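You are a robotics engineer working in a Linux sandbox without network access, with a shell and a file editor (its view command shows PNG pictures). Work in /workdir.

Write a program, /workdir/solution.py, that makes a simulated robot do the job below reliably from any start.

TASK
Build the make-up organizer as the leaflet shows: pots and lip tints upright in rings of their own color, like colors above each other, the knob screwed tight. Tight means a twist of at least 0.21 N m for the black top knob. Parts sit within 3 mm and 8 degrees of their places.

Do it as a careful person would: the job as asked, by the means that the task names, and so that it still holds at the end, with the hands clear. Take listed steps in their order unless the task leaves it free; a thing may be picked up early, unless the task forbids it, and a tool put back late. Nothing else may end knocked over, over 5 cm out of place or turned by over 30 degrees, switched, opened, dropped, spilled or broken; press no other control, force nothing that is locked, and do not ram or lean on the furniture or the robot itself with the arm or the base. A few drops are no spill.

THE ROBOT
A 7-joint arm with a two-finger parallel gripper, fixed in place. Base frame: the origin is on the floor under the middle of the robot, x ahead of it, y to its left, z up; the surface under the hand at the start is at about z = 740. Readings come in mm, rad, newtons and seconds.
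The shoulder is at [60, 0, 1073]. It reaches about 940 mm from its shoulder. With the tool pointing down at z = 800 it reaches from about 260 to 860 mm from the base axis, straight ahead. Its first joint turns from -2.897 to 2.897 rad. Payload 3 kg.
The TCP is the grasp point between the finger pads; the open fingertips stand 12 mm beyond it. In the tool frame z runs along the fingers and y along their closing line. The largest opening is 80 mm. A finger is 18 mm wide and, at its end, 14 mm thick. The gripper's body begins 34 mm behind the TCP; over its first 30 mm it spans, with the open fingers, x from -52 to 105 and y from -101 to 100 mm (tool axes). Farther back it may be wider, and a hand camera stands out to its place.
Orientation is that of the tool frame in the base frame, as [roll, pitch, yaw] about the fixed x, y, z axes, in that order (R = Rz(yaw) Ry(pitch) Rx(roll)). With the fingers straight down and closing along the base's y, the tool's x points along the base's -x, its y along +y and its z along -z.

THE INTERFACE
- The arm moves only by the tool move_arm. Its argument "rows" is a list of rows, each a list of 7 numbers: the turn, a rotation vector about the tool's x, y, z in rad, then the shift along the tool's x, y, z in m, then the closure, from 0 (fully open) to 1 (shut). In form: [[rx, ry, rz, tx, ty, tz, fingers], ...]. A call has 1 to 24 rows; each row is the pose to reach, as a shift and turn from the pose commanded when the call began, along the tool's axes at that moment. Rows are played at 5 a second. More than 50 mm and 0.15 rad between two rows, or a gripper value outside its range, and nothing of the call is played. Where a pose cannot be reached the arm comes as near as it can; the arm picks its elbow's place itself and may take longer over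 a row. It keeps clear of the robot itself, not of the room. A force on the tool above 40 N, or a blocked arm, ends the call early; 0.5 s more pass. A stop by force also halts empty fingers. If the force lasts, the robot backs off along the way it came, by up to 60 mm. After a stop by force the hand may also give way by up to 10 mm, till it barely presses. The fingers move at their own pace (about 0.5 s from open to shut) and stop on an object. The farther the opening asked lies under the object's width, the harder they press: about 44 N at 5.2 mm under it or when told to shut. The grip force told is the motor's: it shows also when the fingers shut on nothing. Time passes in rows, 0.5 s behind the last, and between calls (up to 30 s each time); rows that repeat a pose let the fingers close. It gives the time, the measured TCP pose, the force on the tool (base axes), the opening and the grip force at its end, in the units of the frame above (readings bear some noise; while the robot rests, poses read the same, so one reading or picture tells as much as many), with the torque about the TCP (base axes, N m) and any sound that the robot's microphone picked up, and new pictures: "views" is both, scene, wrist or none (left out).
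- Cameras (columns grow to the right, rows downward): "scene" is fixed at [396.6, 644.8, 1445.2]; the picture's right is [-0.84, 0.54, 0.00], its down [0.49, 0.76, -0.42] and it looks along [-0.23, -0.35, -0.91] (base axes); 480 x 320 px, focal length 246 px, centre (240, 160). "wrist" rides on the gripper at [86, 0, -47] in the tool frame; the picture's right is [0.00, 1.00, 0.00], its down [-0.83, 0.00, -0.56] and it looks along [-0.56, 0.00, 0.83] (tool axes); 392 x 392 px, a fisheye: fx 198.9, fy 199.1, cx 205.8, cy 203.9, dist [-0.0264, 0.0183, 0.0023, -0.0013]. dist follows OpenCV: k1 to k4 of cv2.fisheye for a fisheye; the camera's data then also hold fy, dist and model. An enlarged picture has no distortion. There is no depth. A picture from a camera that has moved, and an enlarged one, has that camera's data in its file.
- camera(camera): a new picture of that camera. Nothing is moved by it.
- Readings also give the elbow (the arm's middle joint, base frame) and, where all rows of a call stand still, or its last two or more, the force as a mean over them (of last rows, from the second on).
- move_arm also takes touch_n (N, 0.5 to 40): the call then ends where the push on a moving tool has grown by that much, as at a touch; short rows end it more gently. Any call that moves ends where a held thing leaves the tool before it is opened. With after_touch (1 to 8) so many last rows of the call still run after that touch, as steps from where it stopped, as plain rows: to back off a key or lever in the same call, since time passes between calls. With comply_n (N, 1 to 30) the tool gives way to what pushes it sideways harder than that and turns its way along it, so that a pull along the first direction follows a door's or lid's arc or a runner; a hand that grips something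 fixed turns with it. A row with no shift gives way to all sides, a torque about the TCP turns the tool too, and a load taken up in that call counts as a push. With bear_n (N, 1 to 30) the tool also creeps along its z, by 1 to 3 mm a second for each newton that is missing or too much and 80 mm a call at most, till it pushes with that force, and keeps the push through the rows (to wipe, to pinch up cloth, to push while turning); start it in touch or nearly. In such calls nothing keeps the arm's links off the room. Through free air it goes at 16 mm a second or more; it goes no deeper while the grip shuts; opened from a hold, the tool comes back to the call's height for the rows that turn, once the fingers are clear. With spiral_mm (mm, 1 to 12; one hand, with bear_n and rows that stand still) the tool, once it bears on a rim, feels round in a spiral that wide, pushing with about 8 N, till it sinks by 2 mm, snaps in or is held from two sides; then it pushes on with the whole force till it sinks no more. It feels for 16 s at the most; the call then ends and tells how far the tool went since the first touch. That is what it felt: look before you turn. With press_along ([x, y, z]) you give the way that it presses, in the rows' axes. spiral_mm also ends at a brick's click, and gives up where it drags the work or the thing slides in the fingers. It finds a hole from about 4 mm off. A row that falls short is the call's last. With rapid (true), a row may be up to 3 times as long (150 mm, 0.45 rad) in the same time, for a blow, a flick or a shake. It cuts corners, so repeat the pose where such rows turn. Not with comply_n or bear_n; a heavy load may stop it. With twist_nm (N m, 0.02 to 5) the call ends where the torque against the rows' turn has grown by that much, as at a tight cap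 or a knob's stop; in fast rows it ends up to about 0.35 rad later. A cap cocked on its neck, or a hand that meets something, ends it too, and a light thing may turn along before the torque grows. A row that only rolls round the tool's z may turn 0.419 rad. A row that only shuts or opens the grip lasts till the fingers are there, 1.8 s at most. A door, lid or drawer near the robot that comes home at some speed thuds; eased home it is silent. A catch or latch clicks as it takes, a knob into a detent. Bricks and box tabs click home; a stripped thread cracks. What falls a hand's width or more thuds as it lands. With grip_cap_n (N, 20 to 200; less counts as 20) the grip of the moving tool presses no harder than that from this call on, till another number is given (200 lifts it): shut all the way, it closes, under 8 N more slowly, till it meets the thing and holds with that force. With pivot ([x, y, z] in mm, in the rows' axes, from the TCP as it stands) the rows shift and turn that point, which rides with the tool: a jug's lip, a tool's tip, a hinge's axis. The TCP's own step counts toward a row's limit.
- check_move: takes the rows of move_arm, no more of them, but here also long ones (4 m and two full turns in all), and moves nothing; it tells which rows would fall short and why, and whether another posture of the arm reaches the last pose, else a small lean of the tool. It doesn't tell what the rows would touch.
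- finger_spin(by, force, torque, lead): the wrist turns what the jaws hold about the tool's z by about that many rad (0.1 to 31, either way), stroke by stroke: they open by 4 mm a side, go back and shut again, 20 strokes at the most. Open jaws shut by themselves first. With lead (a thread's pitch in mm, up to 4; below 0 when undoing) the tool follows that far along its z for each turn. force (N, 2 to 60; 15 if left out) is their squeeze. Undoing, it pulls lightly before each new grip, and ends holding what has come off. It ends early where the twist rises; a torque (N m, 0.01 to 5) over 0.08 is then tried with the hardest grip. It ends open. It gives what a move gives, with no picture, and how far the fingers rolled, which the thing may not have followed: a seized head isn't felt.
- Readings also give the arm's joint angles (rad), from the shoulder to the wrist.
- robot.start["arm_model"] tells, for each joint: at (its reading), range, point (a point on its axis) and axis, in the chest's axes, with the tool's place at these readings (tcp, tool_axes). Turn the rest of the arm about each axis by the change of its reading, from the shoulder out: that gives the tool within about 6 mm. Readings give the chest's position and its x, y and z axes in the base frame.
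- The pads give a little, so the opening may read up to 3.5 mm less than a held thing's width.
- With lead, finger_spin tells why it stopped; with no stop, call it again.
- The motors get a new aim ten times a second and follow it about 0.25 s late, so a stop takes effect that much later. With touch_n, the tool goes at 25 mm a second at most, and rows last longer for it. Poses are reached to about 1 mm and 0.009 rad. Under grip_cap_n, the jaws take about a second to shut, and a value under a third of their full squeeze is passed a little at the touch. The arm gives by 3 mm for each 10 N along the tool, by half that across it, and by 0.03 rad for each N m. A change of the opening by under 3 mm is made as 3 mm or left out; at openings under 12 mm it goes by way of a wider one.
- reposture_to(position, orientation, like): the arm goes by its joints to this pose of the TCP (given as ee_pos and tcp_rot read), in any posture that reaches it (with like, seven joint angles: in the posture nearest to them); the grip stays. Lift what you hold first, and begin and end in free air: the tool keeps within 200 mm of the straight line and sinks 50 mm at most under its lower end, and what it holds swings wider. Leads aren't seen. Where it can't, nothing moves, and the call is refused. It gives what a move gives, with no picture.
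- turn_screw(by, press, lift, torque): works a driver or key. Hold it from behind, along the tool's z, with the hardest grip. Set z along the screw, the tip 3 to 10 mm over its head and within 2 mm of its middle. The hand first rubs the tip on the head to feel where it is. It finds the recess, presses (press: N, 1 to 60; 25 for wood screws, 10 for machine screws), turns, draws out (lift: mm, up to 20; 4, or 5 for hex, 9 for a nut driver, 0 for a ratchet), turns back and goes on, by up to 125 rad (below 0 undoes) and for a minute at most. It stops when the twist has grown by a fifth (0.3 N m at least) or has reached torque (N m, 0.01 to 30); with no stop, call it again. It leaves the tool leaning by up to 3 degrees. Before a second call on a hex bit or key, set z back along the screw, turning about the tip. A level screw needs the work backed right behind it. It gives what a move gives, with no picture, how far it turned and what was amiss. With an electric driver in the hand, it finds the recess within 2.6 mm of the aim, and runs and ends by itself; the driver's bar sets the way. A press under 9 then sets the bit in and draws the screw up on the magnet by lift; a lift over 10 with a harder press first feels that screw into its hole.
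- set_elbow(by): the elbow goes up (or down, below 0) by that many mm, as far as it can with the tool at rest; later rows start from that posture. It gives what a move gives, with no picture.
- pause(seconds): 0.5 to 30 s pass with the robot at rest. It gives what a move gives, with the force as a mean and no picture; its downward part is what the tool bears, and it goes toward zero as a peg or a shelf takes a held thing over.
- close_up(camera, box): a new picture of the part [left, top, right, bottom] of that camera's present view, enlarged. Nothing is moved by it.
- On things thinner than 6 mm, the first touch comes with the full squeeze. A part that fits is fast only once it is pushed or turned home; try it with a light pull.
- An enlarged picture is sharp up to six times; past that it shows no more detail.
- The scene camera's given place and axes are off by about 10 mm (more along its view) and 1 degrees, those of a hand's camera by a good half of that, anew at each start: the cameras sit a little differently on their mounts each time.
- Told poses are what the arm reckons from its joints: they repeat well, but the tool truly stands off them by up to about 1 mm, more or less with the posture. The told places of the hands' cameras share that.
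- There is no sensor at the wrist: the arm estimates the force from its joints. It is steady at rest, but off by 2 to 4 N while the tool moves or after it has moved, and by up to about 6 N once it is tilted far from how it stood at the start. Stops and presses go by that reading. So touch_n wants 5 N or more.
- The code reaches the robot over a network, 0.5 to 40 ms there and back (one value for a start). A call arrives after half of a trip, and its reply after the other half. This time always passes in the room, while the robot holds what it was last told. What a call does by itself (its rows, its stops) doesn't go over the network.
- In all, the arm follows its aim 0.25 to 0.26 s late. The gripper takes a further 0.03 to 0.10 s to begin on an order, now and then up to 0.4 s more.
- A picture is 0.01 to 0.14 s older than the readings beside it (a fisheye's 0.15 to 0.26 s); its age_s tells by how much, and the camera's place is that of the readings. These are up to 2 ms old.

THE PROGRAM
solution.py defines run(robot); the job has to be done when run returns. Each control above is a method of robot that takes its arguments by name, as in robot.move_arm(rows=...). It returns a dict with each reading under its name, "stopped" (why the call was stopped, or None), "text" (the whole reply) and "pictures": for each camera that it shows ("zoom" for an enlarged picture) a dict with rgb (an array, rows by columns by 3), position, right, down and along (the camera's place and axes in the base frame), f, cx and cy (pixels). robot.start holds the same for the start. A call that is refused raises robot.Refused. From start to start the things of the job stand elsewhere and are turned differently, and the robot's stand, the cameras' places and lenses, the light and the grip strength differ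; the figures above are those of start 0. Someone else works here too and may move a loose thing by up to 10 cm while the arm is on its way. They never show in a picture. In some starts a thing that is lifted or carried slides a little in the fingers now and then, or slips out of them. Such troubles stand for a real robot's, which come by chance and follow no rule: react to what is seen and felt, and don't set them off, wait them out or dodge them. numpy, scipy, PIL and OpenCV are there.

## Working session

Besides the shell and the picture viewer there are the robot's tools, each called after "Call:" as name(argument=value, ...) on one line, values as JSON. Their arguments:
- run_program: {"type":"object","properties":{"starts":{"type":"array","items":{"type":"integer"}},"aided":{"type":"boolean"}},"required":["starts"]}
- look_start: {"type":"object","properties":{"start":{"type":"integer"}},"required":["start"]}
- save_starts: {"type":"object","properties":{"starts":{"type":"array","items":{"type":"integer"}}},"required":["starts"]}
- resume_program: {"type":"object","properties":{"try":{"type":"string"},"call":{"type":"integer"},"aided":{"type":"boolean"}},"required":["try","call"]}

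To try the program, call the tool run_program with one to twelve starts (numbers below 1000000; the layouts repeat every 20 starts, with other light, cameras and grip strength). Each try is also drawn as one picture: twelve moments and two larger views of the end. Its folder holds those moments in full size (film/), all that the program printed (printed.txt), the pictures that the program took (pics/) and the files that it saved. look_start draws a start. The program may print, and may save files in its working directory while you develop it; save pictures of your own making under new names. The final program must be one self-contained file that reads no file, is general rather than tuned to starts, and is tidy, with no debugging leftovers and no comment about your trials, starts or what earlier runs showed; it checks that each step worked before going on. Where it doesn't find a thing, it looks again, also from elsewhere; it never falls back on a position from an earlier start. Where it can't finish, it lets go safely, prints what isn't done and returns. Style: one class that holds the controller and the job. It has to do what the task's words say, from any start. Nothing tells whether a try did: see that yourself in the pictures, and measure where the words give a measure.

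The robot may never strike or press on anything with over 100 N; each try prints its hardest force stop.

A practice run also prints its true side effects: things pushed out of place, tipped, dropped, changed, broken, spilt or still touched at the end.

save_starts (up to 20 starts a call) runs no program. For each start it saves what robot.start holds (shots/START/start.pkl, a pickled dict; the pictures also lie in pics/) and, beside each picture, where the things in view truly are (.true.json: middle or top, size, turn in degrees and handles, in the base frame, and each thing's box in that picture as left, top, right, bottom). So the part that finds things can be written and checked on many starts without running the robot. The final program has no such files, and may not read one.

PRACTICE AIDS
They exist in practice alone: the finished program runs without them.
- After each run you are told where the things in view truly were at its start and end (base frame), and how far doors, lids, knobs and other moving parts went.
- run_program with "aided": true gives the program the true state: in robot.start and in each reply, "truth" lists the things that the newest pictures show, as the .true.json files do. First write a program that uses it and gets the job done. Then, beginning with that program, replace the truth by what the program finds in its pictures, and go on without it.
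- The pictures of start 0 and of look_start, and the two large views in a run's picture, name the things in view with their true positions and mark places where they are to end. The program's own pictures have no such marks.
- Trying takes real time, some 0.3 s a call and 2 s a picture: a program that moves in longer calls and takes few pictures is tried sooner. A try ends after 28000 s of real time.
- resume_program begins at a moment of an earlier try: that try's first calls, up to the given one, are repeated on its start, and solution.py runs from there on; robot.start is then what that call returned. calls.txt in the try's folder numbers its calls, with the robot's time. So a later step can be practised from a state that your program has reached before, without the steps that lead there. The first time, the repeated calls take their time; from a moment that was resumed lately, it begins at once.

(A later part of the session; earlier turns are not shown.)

```bash
cd /workdir && ls -la . dev src tmp data | head -120 && cat src/a_geom.py
```

```text
.:
total 48
drwxr-xr-x 10 agent agent 4096 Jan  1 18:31 .
drwxr-xr-x 22 root  root  4096 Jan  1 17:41 ..
drwxr-xr-x  2 agent agent 4096 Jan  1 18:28 data
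drwxr-xr-x  2 agent agent 4096 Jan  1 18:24 dev
drwxr-xr-x  2 agent agent 4096 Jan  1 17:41 pics
drwxr-xr-x 26 agent agent 4096 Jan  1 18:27 runs
drwxr-xr-x 22 agent agent 4096 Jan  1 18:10 shots
-rw-r--r--  1 agent agent 3892 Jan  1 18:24 solution.py
drwxr-xr-x  2 agent agent 4096 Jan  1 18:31 src
drwxr-xr-x  3 agent agent 4096 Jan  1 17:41 start0
drwxr-xr-x  2 agent agent 4096 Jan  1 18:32 tmp

data:
total 171448
drwxr-xr-x  2 agent agent    4096 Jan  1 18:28 .
drwxr-xr-x 10 agent agent    4096 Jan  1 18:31 ..
-rw-r--r--  1 agent agent 8775063 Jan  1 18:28 s0.pkl
-rw-r--r--  1 agent agent 8775062 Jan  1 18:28 s1.pkl
-rw-r--r--  1 agent agent 8775060 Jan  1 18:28 s10.pkl
-rw-r--r--  1 agent agent 8775054 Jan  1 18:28 s11.pkl
-rw-r--r--  1 agent agent 8775061 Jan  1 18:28 s12.pkl
-rw-r--r--  1 agent agent 8775054 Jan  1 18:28 s13.pkl
-rw-r--r--  1 agent agent 8775057 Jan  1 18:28 s14.pkl
-rw-r--r--  1 agent agent 8775064 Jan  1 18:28 s15.pkl
-rw-r--r--  1 agent agent 8775061 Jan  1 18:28 s16.pkl
-rw-r--r--  1 agent agent 8775054 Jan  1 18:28 s17.pkl
-rw-r--r--  1 agent agent 8775060 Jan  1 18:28 s18.pkl
-rw-r--r--  1 agent agent 8775056 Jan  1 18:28 s19.pkl
-rw-r--r--  1 agent agent 8775059 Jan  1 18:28 s2.pkl
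-rw-r--r--  1 agent agent 8775062 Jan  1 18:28 s3.pkl
-rw-r--r--  1 agent agent 8775063 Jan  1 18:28 s4.pkl
-rw-r--r--  1 agent agent 8775053 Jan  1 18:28 s5.pkl
-rw-r--r--  1 agent agent 8775059 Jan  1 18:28 s6.pkl
-rw-r--r--  1 agent agent 8775052 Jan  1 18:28 s7.pkl
-rw-r--r--  1 agent agent 8775062 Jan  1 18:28 s8.pkl
-rw-r--r--  1 agent agent 8775053 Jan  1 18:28 s9.pkl

dev:
total 32
drwxr-xr-x  2 agent agent 4096 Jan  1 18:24 .
drwxr-xr-x 10 agent agent 4096 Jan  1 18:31 ..
-rw-r--r--  1 agent agent 1024 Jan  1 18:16 e1.py
-rw-r--r--  1 agent agent 1663 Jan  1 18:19 e2.py
-rw-r--r--  1 agent agent 1043 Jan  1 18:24 e3.py
-rw-r--r--  1 agent agent 1987 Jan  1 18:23 fit0.py
-rw-r--r--  1 agent agent 2849 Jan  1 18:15 lib0.py
-rw-r--r--  1 agent agent  594 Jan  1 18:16 mont.py

src:
total 12
drwxr-xr-x  2 agent agent 4096 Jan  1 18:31 .
drwxr-xr-x 10 agent agent 4096 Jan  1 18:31 ..
-rw-r--r--  1 agent agent 4020 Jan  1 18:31 a_geom.py

tmp:
total 27780
drwxr-xr-x  2 agent agent     4096 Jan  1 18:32 .
drwxr-xr-x 10 agent agent     4096 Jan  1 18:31 ..
-rw-r--r--  1 agent agent   981696 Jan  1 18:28 a.png
-rw-r--r--  1 agent agent  3557166 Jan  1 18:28 b.png
-rw-r--r--  1 agent agent     2848 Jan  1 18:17 ba.py
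-rw-r--r--  1 agent agent   838142 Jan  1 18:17 c.png
-rw-r--r--  1 agent agent    20082 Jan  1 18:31 cal.pkl
-rw-r--r--  1 agent agent     3671 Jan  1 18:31 cal.py
-rw-r--r--  1 agent agent     1128 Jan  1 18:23 cam0.py
-rw-r--r--  1 agent agent     2512 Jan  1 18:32 col.py
-rw-r--r--  1 agent agent 17087405 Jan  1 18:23 fit0.pkl
-rw-r--r--  1 agent agent     4940 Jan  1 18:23 fitbase.py
-rw-r--r--  1 agent agent  3541856 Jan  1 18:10 g0.png
-rw-r--r--  1 agent agent  2363628 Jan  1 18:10 g1.png
-rw-r--r--  1 agent agent      196 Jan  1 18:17 h0.pkl
-rw-r--r--  1 agent agent      737 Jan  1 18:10 t.py
-rw-r--r--  1 agent agent      798 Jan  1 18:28 v.py
"""Builds the make-up organizer: rails, dividers, pots, tier, collar, knob and lip tints.

Lengths are in mm, angles in rad. The job is planned in the site frame: its origin lies on the
work board under the middle of the organizer, x points away from the robot and z up.
"""
from types import SimpleNamespace as Record

import cv2
import numpy as np
from scipy import ndimage
from scipy.spatial.transform import Rotation

UP = np.array([0.0, 0.0, 1.0])


# ---------------------------------------------------------------- geometry

def pose(position=(0, 0, 0), rotation=None):
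    matrix = np.eye(4)
    matrix[:3, 3] = position
    if rotation is not None:
        matrix[:3, :3] = rotation
    return matrix


def turn(vector):
    return Rotation.from_rotvec(vector).as_matrix()


def turn_of(rotation):
    return Rotation.from_matrix(rotation).as_rotvec()


def yaw(angle):
    c, s = np.cos(angle), np.sin(angle)
    return np.array([[c, -s, 0], [s, c, 0], [0, 0, 1]])


def nudge(x):
    """The pose for six numbers: a shift and a rotation vector."""
    return pose(x[:3], turn(x[3:6]))


def inv(matrix):
    return pose(-matrix[:3, 3] @ matrix[:3, :3], matrix[:3, :3].T)


def carry(matrix, points):
    return np.asarray(points) @ matrix[:3, :3].T + matrix[:3, 3]


def unit(vector):
    return vector / np.maximum(np.linalg.norm(vector, axis=-1, keepdims=True), 1e-9)


def wrap(angle, middle=0.0):
    return (angle - middle + np.pi) % (2 * np.pi) + middle - np.pi


def swing(a, b):
    """The smallest rotation that takes the unit vector a to b."""
    axis = np.cross(a, b)
    if np.linalg.norm(axis) < 1e-7 and a @ b < 0:
        axis = 1e-9 * unit(np.cross(a, [0.3, 0.8, 0.5]))
    return turn(axis / max(np.linalg.norm(axis), 1e-12) * np.arctan2(np.linalg.norm(axis), a @ b))


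def downward(heading, lean=0.0):
    """Tool axes with the fingers down and the camera facing heading; a lean lifts the camera."""
    return yaw(heading) @ turn([0, lean, 0]) @ np.diag([-1.0, 1.0, -1.0])


def block(x, y, z, angle=0.0, rounding=0.0):
    """A solid from its three ranges, turned about the z axis, with rounded upright edges."""
    middle = yaw(angle)[:2, :2] @ [np.mean(x), np.mean(y)]
    return [*middle, angle, np.ptp(x) / 2, np.ptp(y) / 2, rounding, min(z), max(z)]


def drum(x, y, radius, z):
    return [x, y, 0.0, radius, radius, radius, min(z), max(z)]


def in_solids(points, solids):
    """The x and y of each point in the axes of each solid."""
    dx, dy = points[:, None, 0] - solids[:, 0], points[:, None, 1] - solids[:, 1]
    c, s = np.cos(solids[:, 2]), np.sin(solids[:, 2])
    return dx * c + dy * s, dy * c - dx * s


def beside(points, solids):
    """The level distance of each point from each solid's outline, negative inside."""
    x, y = in_solids(points, solids)
    x, y = abs(x) - solids[:, 3] + solids[:, 5], abs(y) - solids[:, 4] + solids[:, 5]
    return np.hypot(x.clip(0), y.clip(0)) + np.minimum(np.maximum(x, y), 0) - solids[:, 5]


def hidden(points, eye, solids):
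    """Which points a solid hides from the eye."""
    solids = np.asarray(solids, float)
    if not len(solids):
        return np.zeros(len(points), bool)
    half = np.c_[solids[:, 3:5] - 0.15 * solids[:, 5:6], (solids[:, 7] - solids[:, 6]) / 2] - 0.2
    start, end = [np.stack([*in_solids(p, solids), p[:, None, 2] - solids[:, 6:8].mean(1)], -1)
                  for p in (points, eye[None])]
    ray = np.where(abs(end - start) < 1e-9, 1e-9, end - start)
    a, b = (-half - start) / ray, (half - start) / ray
    enter, leave = np.minimum(a, b).max(2), np.maximum(a, b).min(2)
    return ((leave > enter.clip(0)) & (enter < 1)).any(1)


def corners(solid):
    x, y, angle, hx, hy, _, low, high = solid
    local = [(a * hx, b * hy, z) for a in (-1, 1) for b in (-1, 1) for z in (low, high)]
    return carry(pose((x, y, 0), yaw(angle)), local)


def circle(count):
    angles = (np.arange(count) + 0.37) * 2 * np.pi / count
    return np.c_[np.cos(angles), np.sin(angles), np.zeros(count)]
```

```bash
cd /workdir && cat dev/lib0.py dev/fit0.py tmp/cal.py dev/e3.py
```

```text
import numpy as np, cv2, pickle, time
from scipy.spatial.transform import Rotation as Rot

def pose(p,R):
    T=np.eye(4); T[:3,:3]=R; T[:3,3]=p; return T
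def down(psi,lean=0.0):
    """tool pointing down, camera looking toward psi; lean>0 turns the fingers back so that the camera looks straighter down"""
    return Rot.from_euler('z',psi).as_matrix()@Rot.from_euler('y',lean).as_matrix()@np.diag([-1.,1,-1])
class Arm:
    def __init__(s,robot):
        s.r=robot; s.last=robot.start; s.cmd=s.meas(); s.g=1-robot.start['opening']/80; s.g=min(max(s.g,0),1); s.shots=[]
    def meas(s):
        return pose(s.last['ee_pos'],Rot.from_euler('xyz',s.last['tcp_rot']).as_matrix())
    def rows(s,Ts,gs):
        out=[]
        Ti=np.linalg.inv(s.cmd)
        for T,g in zip(Ts,gs):
            D=Ti@T
            out.append([*Rot.from_matrix(D[:3,:3]).as_rotvec(),*(D[:3,3]/1000),g])
        return [[float(x) for x in r] for r in out]
    def go(s,T,g=None,step=45,turn=0.14,hold=0,**kw):
        if g is not None: s.g=g
        A=s.cmd; w=Rot.from_matrix(T[:3,:3]@A[:3,:3].T).as_rotvec(); d=T[:3,3]-A[:3,3]
        n=max(1,int(np.ceil(max(np.linalg.norm(d)/step,np.linalg.norm(w)/turn))))
        Ts=[pose(A[:3,3]+d*k/n,Rot.from_rotvec(w*k/n).as_matrix()@A[:3,:3]) for k in range(1,n+1)]+[T]*hold
        while Ts:
            part,Ts=Ts[:20],Ts[20:]
            s.last=s.r.move_arm(rows=s.rows(part,[s.g]*len(part)),views='none',**kw)
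            s.cmd=part[-1]
            if s.last['stopped']:
                print('STOP',s.last['stopped']); s.cmd=s.meas(); break
        return s.last
    def err(s):
        D=np.linalg.inv(s.cmd)@s.meas()
        return (s.meas()[:3,3]-s.cmd[:3,3]).round(2),(Rot.from_matrix(D[:3,:3]).as_rotvec()*1000).round(1)
    def shot(s,name,box=None,cam='wrist'):
        r=s.r.camera(camera=cam) if box is None else s.r.close_up(camera=cam,box=[int(b) for b in box])
        p=dict(r['pictures'][cam if box is None else 'zoom']); p['T']=s.meas(); p['box']=box; p['name']=name; p['q']=s.last['joint angles']
        s.shots.append(p); cv2.imwrite(name+'.png',p['rgb'][:,:,::-1]); return p
    def save(s): pickle.dump(s.shots,open('shots.pkl','wb'))
def board_from_truth(tr):
    r=[t for t in tr if t['name']=='long side rail']
    yaw=np.radians(r[0]['yaw']); o=np.mean([t['centre'][:2] for t in r],0)
    return pose([*o,752],Rot.from_euler('z',yaw).as_matrix()),yaw
def project(p,X):
    d=np.atleast_2d(X)-p['position']; c=np.stack([d@p['right'],d@p['down'],d@p['along']],-1)
    if p.get('model')=='fisheye':
        r=np.hypot(c[:,0],c[:,1]); th=np.arctan2(r,c[:,2]); k=p['dist']
        td=th*(1+k[0]*th**2+k[1]*th**4+k[2]*th**6+k[3]*th**8)
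        return np.stack([p['cx']+p['f']*td*c[:,0]/r,p['cy']+p['fy']*td*c[:,1]/r],-1)
    return np.stack([p['cx']+p['f']*c[:,0]/c[:,2],p['cy']+p['f']*c[:,1]/c[:,2]],-1)
import sys; sys.path.insert(0,'/workdir/dev')
from lib0 import *
from scipy.optimize import least_squares
from scipy.ndimage import map_coordinates
def twist(x): return pose(x[:3],Rot.from_rotvec(x[3:6]).as_matrix())
def apply(T,P): return P@T[:3,:3].T+T[:3,3]
class V:
    def __init__(s,p):
        s.p=p; R=Rot.from_matrix(np.stack([p['right'],p['down'],p['along']],1)).as_matrix(); s.told=pose(p['position'],R)
        s.lab=cv2.GaussianBlur(cv2.cvtColor(p['rgb'].astype(np.float32)/255,cv2.COLOR_RGB2Lab),(0,0),0.7)
    def proj(s,X,C):
        c=(X-C[:3,3])@C[:3,:3]; p=s.p
        return np.stack([p['cx']+p['f']*c[:,0]/c[:,2],p['cy']+p['f']*c[:,1]/c[:,2]],-1)
def hidden(P,eye,boxes):
    d=eye-P; d=np.where(abs(d)<1e-9,1e-9,d); b=np.array(boxes)
    t0=(b[None,:,0]+0.15-P[:,None])/d[:,None]; t1=(b[None,:,1]-0.15-P[:,None])/d[:,None]
    a=np.minimum(t0,t1).max(2); z=np.maximum(t0,t1).min(2)
    return ((z>np.maximum(a,0))&(a<1)).any(1)
def search(v,u,n,rng,w=None):
    s=np.arange(-rng-1,rng+1.01,0.5); t=np.stack([-n[:,1],n[:,0]],1)
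    prof=0
    for o in (-1,0,1):
        g=(u[:,None]+n[:,None]*s[None,:,None]+o*t[:,None]).astype(np.float32)
        prof=prof+cv2.remap(v.lab,g[...,0]-OFF,g[...,1]-OFF,cv2.INTER_LINEAR,borderMode=cv2.BORDER_REPLICATE)/3
    gr=np.linalg.norm(prof[:,2:]-prof[:,:-2],axis=2) if w is None else ((prof[:,:-2]-prof[:,2:])*w[:,None]).sum(2); s=s[1:-1]
    pk=(gr[:,1:-1]>=gr[:,:-2])&(gr[:,1:-1]>gr[:,2:])
    sc=pk*gr[:,1:-1]*np.exp(-0.5*(s[1:-1]/rng*1.3)**2); k=sc.argmax(1)+1; i=np.arange(len(u))
    a,b,c=gr[i,k-1],gr[i,k],gr[i,k+1]
    off=s[k]+0.5*0.5*(a-c)/np.minimum(a-2*b+c,-1e-6)
    return off,b*(sc.max(1)>0)
OFF=0.5
def gn(res,x,ndata,scale,iters=3,eps=1e-4):
    for _ in range(iters):
        r=res(x); J=np.stack([(res(x+eps*e)-r)/eps for e in np.eye(len(x))],1)
        w=np.ones(len(r)); w[:ndata]=1/(1+(r[:ndata]/scale)**2)
        x=x-np.linalg.solve(J.T@(J*w[:,None])+1e-6*np.eye(len(x)),J.T@(w*r))
    return x,res(x)
import sys,pickle; sys.path.insert(0,'/workdir/dev')
exec(open('/workdir/src/a_geom.py').read())
from fit0 import V, search, gn
D=dict(A=90.2,t=14,p0=77.4,p1=90,pz=46.6,so=84.8,si=78.6,c0=71.3,b0=3.3,b1=13.4,bz=67,te=7,tz=88.3,k0=60.8,k1=72.2,kw0=3.2,kw1=7.7,kz=26.4,rc=42.4,ro=24.9,ri=21.3,rz=18.85)
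keys=list(D)
def model(d):
    g=Record(**d); solids=[block((-g.A,g.A),(-g.A,g.A),(0,g.t)),block((-g.te,g.te),(-g.te,g.te),(0,g.tz))]
    for k in range(4):
        a=k*np.pi/2
        solids+=[block((g.p0,g.p1),(g.p0,g.p1),(0,g.pz),a),block((g.b0,g.b1),(g.b0,g.b1),(0,g.bz),a)]
        solids+=[block((g.k0,g.k1),(s*g.kw0,s*g.kw1),(0,g.kz),a) for s in(1,-1)]
    P=[];N=[];W=[];F=[]
    for s in solids:
        T=pose((s[0],s[1],s[7]),yaw(s[2]))
        for nx,ny in((1,0),(-1,0),(0,1),(0,-1)):
            L=s[4] if nx else s[3]; n=30 if L>50 else 3
            for f in np.linspace(-1,1,n)*(.75 if L>50 else .55):
                P.append(carry(T,[nx*s[3]+abs(ny)*f*L,ny*s[4]+abs(nx)*f*L,0])); N.append(T[:3,:3]@[nx,ny,0]); W.append((1,0,0)); F.append((-9,9))
    for sx,sy,c in((-1,-1,(0,.95,-.3)),(-1,1,(0,.5,-.86)),(1,-1,(0,.45,-.9)),(1,1,(0,.75,.65))):
        for r,z,sg,w,f in((g.ro,g.rz,1,c,(-9,0)),(g.ro,g.t,1,c,(0,9)),(g.ro,g.rz,1,(1,0,0),(.3,9)),(g.ri,g.rz,-1,(1,0,0),(.3,9))):
            for d in circle(36): P.append([sx*g.rc,sy*g.rc,z]+r*d); N.append(sg*d); W.append(w); F.append(f)
    for k in range(4):
        for s in(1,-1): solids+=[block((g.so,g.p1),(s*g.c0,s*g.p0),(0,g.pz),k*np.pi/2),block((73.5,g.si),(s*g.c0,s*g.p0),(0,g.pz),k*np.pi/2)]
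    solids.append(drum(0,0,3,(0,114)))
    return np.array(P),np.array(N),np.array(W,float),np.array(F),solids
P,N,W,F,solids=model(D); T=np.cross(UP,N)
x0=np.array(list(D.values())); dP=np.stack([(model(dict(zip(keys,x0+.01*e)))[0]-P)/.01 for e in np.eye(len(keys))],-1)
out={}
for i in range(20):
    S,st,B=pickle.load(open(f'data/s{i}.pkl','rb')); S=[V(p) for p in S if p['name'] in('a_0','b_0','c_0','d_0')]
    x=np.zeros(12+6*len(S)+len(keys)); sig=np.r_[5,5,5,.01,.01,.01,9,9,9,.005,.005,.05,np.tile([.3,.3,.3,.001,.001,.001],len(S)),np.full(len(keys),1e-4)]
    cams=lambda x:[inv(B@nudge(x[6:12]))@v.told@nudge(x[:6])@nudge(x[12+6*k:]) for k,v in enumerate(S)]
    for it,mm in enumerate([9,7,5,3,2,1.5,1.2,1.2,1.2]):
        obs=[]; Pc=P+dP@x[-len(keys):]
        if it==6: sig[-len(keys):]=1; sig[-len(keys)+keys.index('t')]=1e-4
        for v,C in zip(S,cams(x)):
            u=v.proj(Pc,C); t=unit(v.proj(Pc+T*.1,C)-u); n=np.c_[-t[:,1],t[:,0]]; n*=np.sign(((v.proj(Pc+N*.1,C)-u)*n).sum(1))[:,None]
            e=C[:3,3]-Pc; fc=(e*N).sum(1)/e[:,2]
            ok=(u>8).all(1)&(u<384).all(1)&(fc>F[:,0])&(fc<F[:,1])&~hidden(Pc,C[:3,3],solids)
            if mm>3: ok&=W[:,0]==0
            j=np.nonzero(ok)[0]; o,s=search(v,u[j],n[j],max(2,mm*v.p['f']/270),W[j]); k=s>2
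            obs.append((j[k],n[j[k]],(u[j[k]]*n[j[k]]).sum(1)+o[k]))
        def res(x):
            Pc=P+dP@x[-len(keys):]
            return np.concatenate([(v.proj(Pc[j],C)*n).sum(1)-m for v,C,(j,n,m) in zip(S,cams(x),obs)]+[x/sig])
        nd=sum(len(o[0]) for o in obs); x,r=gn(res,x,nd,max(.5,mm*.6),2,1e-5)
        if it==5: x5=x.copy(); r5=r[:nd]
    print(i,np.median(abs(r5)).round(2),x5[:3].round(1),(x5[3:6]*1e3).round(1),'site',x5[6:9].round(2),(x5[9:12]*1e3).round(1),'jit',abs(x5[12:36].reshape(-1,6)[:,:3]).max().round(2))
    out[i]=(x5,x)
X=np.array([o[1] for o in out.values()])
print('mean mount/site',X[:,:12].mean(0).round(3)); print({k:(round(D[k]+m,2),round(s,2)) for k,m,s in zip(keys,X[:,-len(keys):].mean(0).tolist(),X[:,-len(keys):].std(0).tolist())})
pickle.dump(out,open('tmp/cal.pkl','wb'))
def run(robot):
    a=Arm(robot); B,yaw=board_from_truth(robot.start['truth']); B=B@pose([-65.5,-198,0],np.eye(3))
    def view(name,tgt,dist,psi,lean,zooms):
        R=down(yaw+psi,lean); X=(B@[*tgt,1])[:3]
        p=X-dist*(R@[-0.56,0,0.83])-R@[86,0,-47]
        r=a.go(pose(p,R),hold=2)
        if np.abs(a.err()[0]).max()>2: print(name,a.err(),r['joint angles']); a.cmd=a.meas()
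        pic=a.shot(name)
        for i,(t,h) in enumerate(zooms):
            u=np.clip(project(pic,(B@[*t,1])[:3])[0],h,392-h)
            z=a.shot(name+'_%d'%i,[u[0]-h,u[1]-h,u[0]+h,u[1]+h])
    C=(0,0,20)
    view('a',C,290,0,0.25,[(C,75),((140,0,0),90)])
    view('b',C,290,-np.pi/2,0,[(C,75),((140,0,0),70)])
    view('c',C,290,np.pi/2,0,[(C,75),((140,0,0),70)])
    view('d',C,290,np.pi*0.9,-0.1,[(C,75)])
    view('e',(-100,-230,0),300,np.pi/2,0.2,[((-100,-230,0),110)])
    view('f',(-100,-230,0),300,0,0.3,[((-100,-230,0),110)])
    view('g',(-150,100,0),300,0,0.4,[((-150,100,0),110)])
    pickle.dump((a.shots,robot.start,B),open('shots.pkl','wb'))
```

View /workdir/start0/pics/000_scene.png

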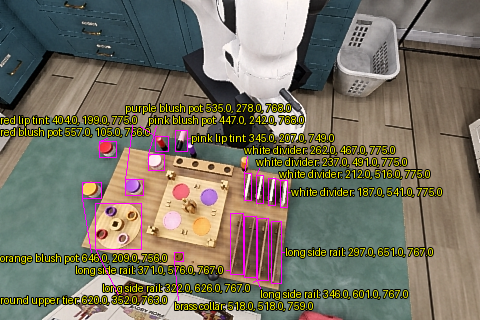

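View /workdir/start0/pics/000_wrist.png

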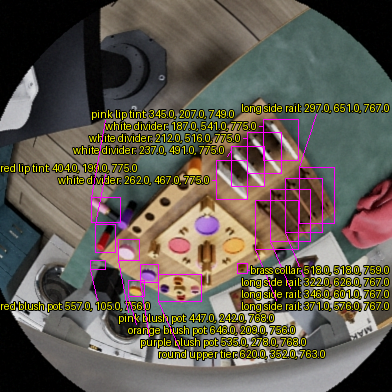

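```bash
cd /workdir && ls runs/004_start0 runs/005_start0 runs/003* runs/006* && cat dev/mont.py && python3 - <<'E'
import pickle
S,st,B=pickle.load(open('data/s0.pkl','rb'))
for t in st['truth']: print(t)
print(B)
print(st['text'])
print(st['arm_model'])
E
```

```text
runs/003_start0:
a.png
a_0.png
a_1.png
a_2.png
a_3.png
a_4.png
b.png
b_0.png
b_1.png
b_2.png
calls.txt
film
film.png
pics
printed.txt
solution.py

runs/004_start0:
a.png
a_0.png
a_1.png
a_2.png
a_3.png
a_4.png
b.png
b_0.png
b_1.png
b_2.png
b_3.png
c.png
c_0.png
c_1.png
c_2.png
c_3.png
calls.txt
d.png
d_0.png
d_1.png
d_2.png
d_3.png
e.png
e_0.png
e_1.png
film
film.png
pics
printed.txt
shots.pkl
solution.py

runs/005_start0:
a.png
a_0.png
a_1.png
a_2.png
a_3.png
b.png
b_0.png
b_1.png
b_2.png
b_3.png
c.png
c_0.png
c_1.png
c_2.png
c_3.png
calls.txt
d.png
d_0.png
d_1.png
d_2.png
d_3.png
e.png
e_0.png
e_1.png
e_2.png
e_3.png
f.png
f_0.png
f_1.png
f_2.png
f_3.png
film
film.png
g.png
g_0.png
h_a.png
h_b.png
h_c.png
h_d.png
h_e.png
h_f.png
h_i.png
h_j.png
h_k.png
h_s1.png
h_s2.png
h_s3.png
i.png
i_0.png
i_1.png
i_2.png
i_3.png
j.png
j_0.png
j_1.png
j_2.png
j_3.png
k.png
k_0.png
k_1.png
k_2.png
k_3.png
pics
printed.txt
shots.pkl
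solution.py

runs/006_start0:
a.png
a_0.png
a_1.png
b.png
b_0.png
b_1.png
c.png
c_0.png
c_1.png
calls.txt
d.png
d_0.png
e.png
e_0.png
f.png
f_0.png
film
film.png
g.png
g_0.png
pics
printed.txt
shots.pkl
solution.py

runs/006_start1:
a.png
a_0.png
a_1.png
b.png
b_0.png
b_1.png
c.png
c_0.png
c_1.png
calls.txt
d.png
d_0.png
e.png
e_0.png
f.png
f_0.png
film
film.png
g.png
g_0.png
pics
printed.txt
shots.pkl
solution.py

runs/006_start2:
a.png
a_0.png
a_1.png
b.png
b_0.png
b_1.png
c.png
c_0.png
c_1.png
calls.txt
d.png
d_0.png
e.png
e_0.png
f.png
f_0.png
film
film.png
g.png
g_0.png
pics
printed.txt
shots.pkl
solution.py

runs/006_start3:
a.png
a_0.png
a_1.png
b.png
b_0.png
b_1.png
c.png
c_0.png
c_1.png
calls.txt
d.png
d_0.png
e.png
e_0.png
f.png
f_0.png
film
film.png
g.png
g_0.png
pics
printed.txt
shots.pkl
solution.py

runs/006_start4:
a.png
a_0.png
a_1.png
b.png
b_0.png
b_1.png
c.png
c_0.png
c_1.png
calls.txt
d.png
d_0.png
e.png
e_0.png
f.png
f_0.png
film
film.png
g.png
g_0.png
pics
printed.txt
shots.pkl
solution.py

runs/006_start5:
a.png
a_0.png
a_1.png
b.png
b_0.png
b_1.png
c.png
c_0.png
c_1.png
calls.txt
d.png
d_0.png
e.png
e_0.png
f.png
f_0.png
film
film.png
g.png
g_0.png
pics
printed.txt
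shots.pkl
solution.py

runs/006_start6:
a.png
a_0.png
a_1.png
b.png
b_0.png
b_1.png
c.png
c_0.png
c_1.png
calls.txt
d.png
d_0.png
e.png
e_0.png
f.png
f_0.png
film
film.png
g.png
g_0.png
pics
printed.txt
shots.pkl
solution.py

runs/006_start7:
a.png
a_0.png
a_1.png
b.png
b_0.png
b_1.png
c.png
c_0.png
c_1.png
calls.txt
d.png
d_0.png
e.png
e_0.png
f.png
f_0.png
film
film.png
g.png
g_0.png
pics
printed.txt
shots.pkl
solution.py

runs/006_start8:
a.png
a_0.png
a_1.png
b.png
b_0.png
b_1.png
c.png
c_0.png
c_1.png
calls.txt
d.png
d_0.png
e.png
e_0.png
f.png
f_0.png
film
film.png
g.png
g_0.png
pics
printed.txt
shots.pkl
solution.py

runs/006_start9:
a.png
a_0.png
a_1.png
b.png
b_0.png
b_1.png
c.png
c_0.png
c_1.png
calls.txt
d.png
d_0.png
e.png
e_0.png
f.png
f_0.png
film
film.png
g.png
g_0.png
pics
printed.txt
shots.pkl
solution.py
import sys,cv2,numpy as np
out,cols,sc=sys.argv[1],int(sys.argv[2]),float(sys.argv[3])
I=[cv2.imread(f) for f in sys.argv[4:]]
h=max(i.shape[0] for i in I); w=max(i.shape[1] for i in I)
J=[]
for i,f in zip(I,sys.argv[4:]):
    j=np.zeros((h,w,3),np.uint8); j[:i.shape[0],:i.shape[1]]=i
    j=cv2.resize(j,None,fx=sc,fy=sc,interpolation=cv2.INTER_CUBIC if sc>1 else cv2.INTER_AREA)
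    cv2.putText(j,f.split('/')[-1][:-4],(3,14),0,0.5,(0,255,255),1); J.append(j)
while len(J)%cols: J.append(np.zeros_like(J[0]))
cv2.imwrite(out,np.vstack([np.hstack(J[r:r+cols]) for r in range(0,len(J),cols)]))
{'name': 'long side rail', 'centre': [297.0, 651.0, 767.0], 'size': [152.0, 5.0, 30.0], 'yaw': 45.0, 'tilt': 0, 'foot_top_z': [752.0, 782.0]}
{'name': 'white divider', 'centre': [187.0, 541.0, 775.0], 'size': [69.0, 5.0, 46.0], 'yaw': 45.0, 'tilt': 0, 'foot_top_z': [752.0, 798.0]}
{'name': 'long side rail', 'centre': [322.0, 626.0, 767.0], 'size': [152.0, 5.0, 30.0], 'yaw': 45.0, 'tilt': 0, 'foot_top_z': [752.0, 782.0]}
{'name': 'white divider', 'centre': [212.0, 516.0, 775.0], 'size': [69.0, 5.0, 46.0], 'yaw': 45.0, 'tilt': 0, 'foot_top_z': [752.0, 798.0]}
{'name': 'long side rail', 'centre': [346.0, 601.0, 767.0], 'size': [152.0, 5.0, 30.0], 'yaw': 45.0, 'tilt': 0, 'foot_top_z': [752.0, 782.0]}
{'name': 'white divider', 'centre': [237.0, 491.0, 775.0], 'size': [69.0, 5.0, 46.0], 'yaw': 45.0, 'tilt': 0, 'foot_top_z': [752.0, 798.0]}
{'name': 'long side rail', 'centre': [371.0, 576.0, 767.0], 'size': [152.0, 5.0, 30.0], 'yaw': 45.0, 'tilt': 0, 'foot_top_z': [752.0, 782.0]}
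{'name': 'white divider', 'centre': [262.0, 467.0, 775.0], 'size': [69.0, 5.0, 46.0], 'yaw': 45.0, 'tilt': 0, 'foot_top_z': [752.0, 798.0]}
{'name': 'red blush pot', 'centre': [557.0, 105.0, 756.0], 'size': [40.0, 40.0, 32.0], 'yaw': 75.0, 'tilt': 0, 'foot_top_z': [740.0, 772.0]}
{'name': 'pink blush pot', 'centre': [447.0, 242.0, 768.0], 'size': [40.0, 40.0, 32.0], 'yaw': -45.0, 'tilt': 0, 'foot_top_z': [752.0, 784.0]}
{'name': 'orange blush pot', 'centre': [646.0, 209.0, 756.0], 'size': [40.0, 40.0, 32.0], 'yaw': -149.0, 'tilt': 0, 'foot_top_z': [740.0, 772.0]}
{'name': 'purple blush pot', 'centre': [535.0, 278.0, 768.0], 'size': [40.0, 40.0, 32.0], 'yaw': 11.0, 'tilt': 0, 'foot_top_z': [752.0, 784.0]}
{'name': 'round upper tier', 'centre': [620.0, 352.0, 763.0], 'size': [125.0, 125.0, 22.0], 'yaw': 45.0, 'tilt': 0, 'foot_top_z': [752.0, 774.0]}
{'name': 'brass collar', 'centre': [518.0, 518.0, 759.0], 'size': [22.0, 22.0, 14.0], 'yaw': -127.0, 'tilt': 0, 'foot_top_z': [752.0, 766.0]}
{'name': 'red lip tint', 'centre': [404.0, 199.0, 775.0], 'size': [19.0, 19.0, 70.0], 'yaw': 6.0, 'tilt': 0, 'foot_top_z': [740.0, 810.0]}
{'name': 'pink lip tint', 'centre': [345.0, 207.0, 749.0], 'size': [19.0, 19.0, 70.0], 'yaw': -45.0, 'tilt': 90, 'foot_top_z': [736.0, 763.0]}
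[[ 7.07106781e-01 -7.07106781e-01  0.00000000e+00  4.27691649e+02]
 [ 7.07106781e-01  7.07106781e-01  0.00000000e+00  4.27177363e+02]
 [ 0.00000000e+00  0.00000000e+00  1.00000000e+00  7.52000000e+02]
 [ 0.00000000e+00  0.00000000e+00  0.00000000e+00  1.00000000e+00]]
t: 0.0
ee_pos: [199.1, 418.3, 1021.7]
tcp_rot: [-3.14, 0.002, -3.137]
wrist_force: [0.0, 0.0, 0.0]
torque: [0.0, 0.0, 0.0]
opening: 80.0
finger_force: 0.1
joint angles: [1.244, -0.257, 0.007, 2.489, -0.002, 0.909, 1.246]
elbow: [58.9, 0.1, 1400.0]
chest position: [0.1, 0.0, 1072.8]
chest axes: [[1.0, 0.0002, 0.0], [-0.0002, 1.0, 0.0], [0.0, 0.0, 1.0]]
{'at': [1.24442, -0.25674, 0.00611, 2.48936, -0.00122, 0.91019, 1.24634], 'range': [[-2.86234, 2.86234], [-1.72788, 1.72788], [-2.86234, 2.86234], [0.10472, 3.03687], [-2.86234, 2.86234], [-0.57596, 3.12414], [-3.64774, 2.07694]], 'point': [[60.0, 0.0, 0.0], [60.0, 0.0, 0.0], [34.3, -76.0, 305.6], [59.4, -0.3, 326.6], [171.0, 335.3, 155.7], [171.0, 335.3, 155.7], [198.8, 418.6, 48.6]], 'axis': [[0.0, 0.0, 1.0], [-0.9472, 0.3206, 0.0], [-0.0814, -0.2405, 0.9672], [-0.9491, 0.3149, -0.0016], [0.2493, 0.7485, -0.6145], [-0.9494, 0.3142, -0.0025], [0.002, -0.0019, -1.0]], 'slides': [False, False, False, False, False, False, False], 'tcp': [199.1, 418.5, -51.4], 'tool_axes': [[-1.0, -0.0049, -0.002], [-0.0049, 1.0, -0.0019], [0.002, -0.0019, -1.0]]}
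```

```bash
cd /workdir && python3 dev/mont.py tmp/a.png 4 1.0 runs/004_start0/{a_0,a_1,a_2,a_3,a_4,b_0,b_1,b_2,c_0,c_1,e_0,e_1}.png && python3 dev/mont.py tmp/b.png 4 1.0 runs/005_start0/{a_0,a_1,a_2,a_3,b_0,b_1,b_2,b_3,i_0,i_1,j_1,k_1}.png
```

```text
(no output)
```

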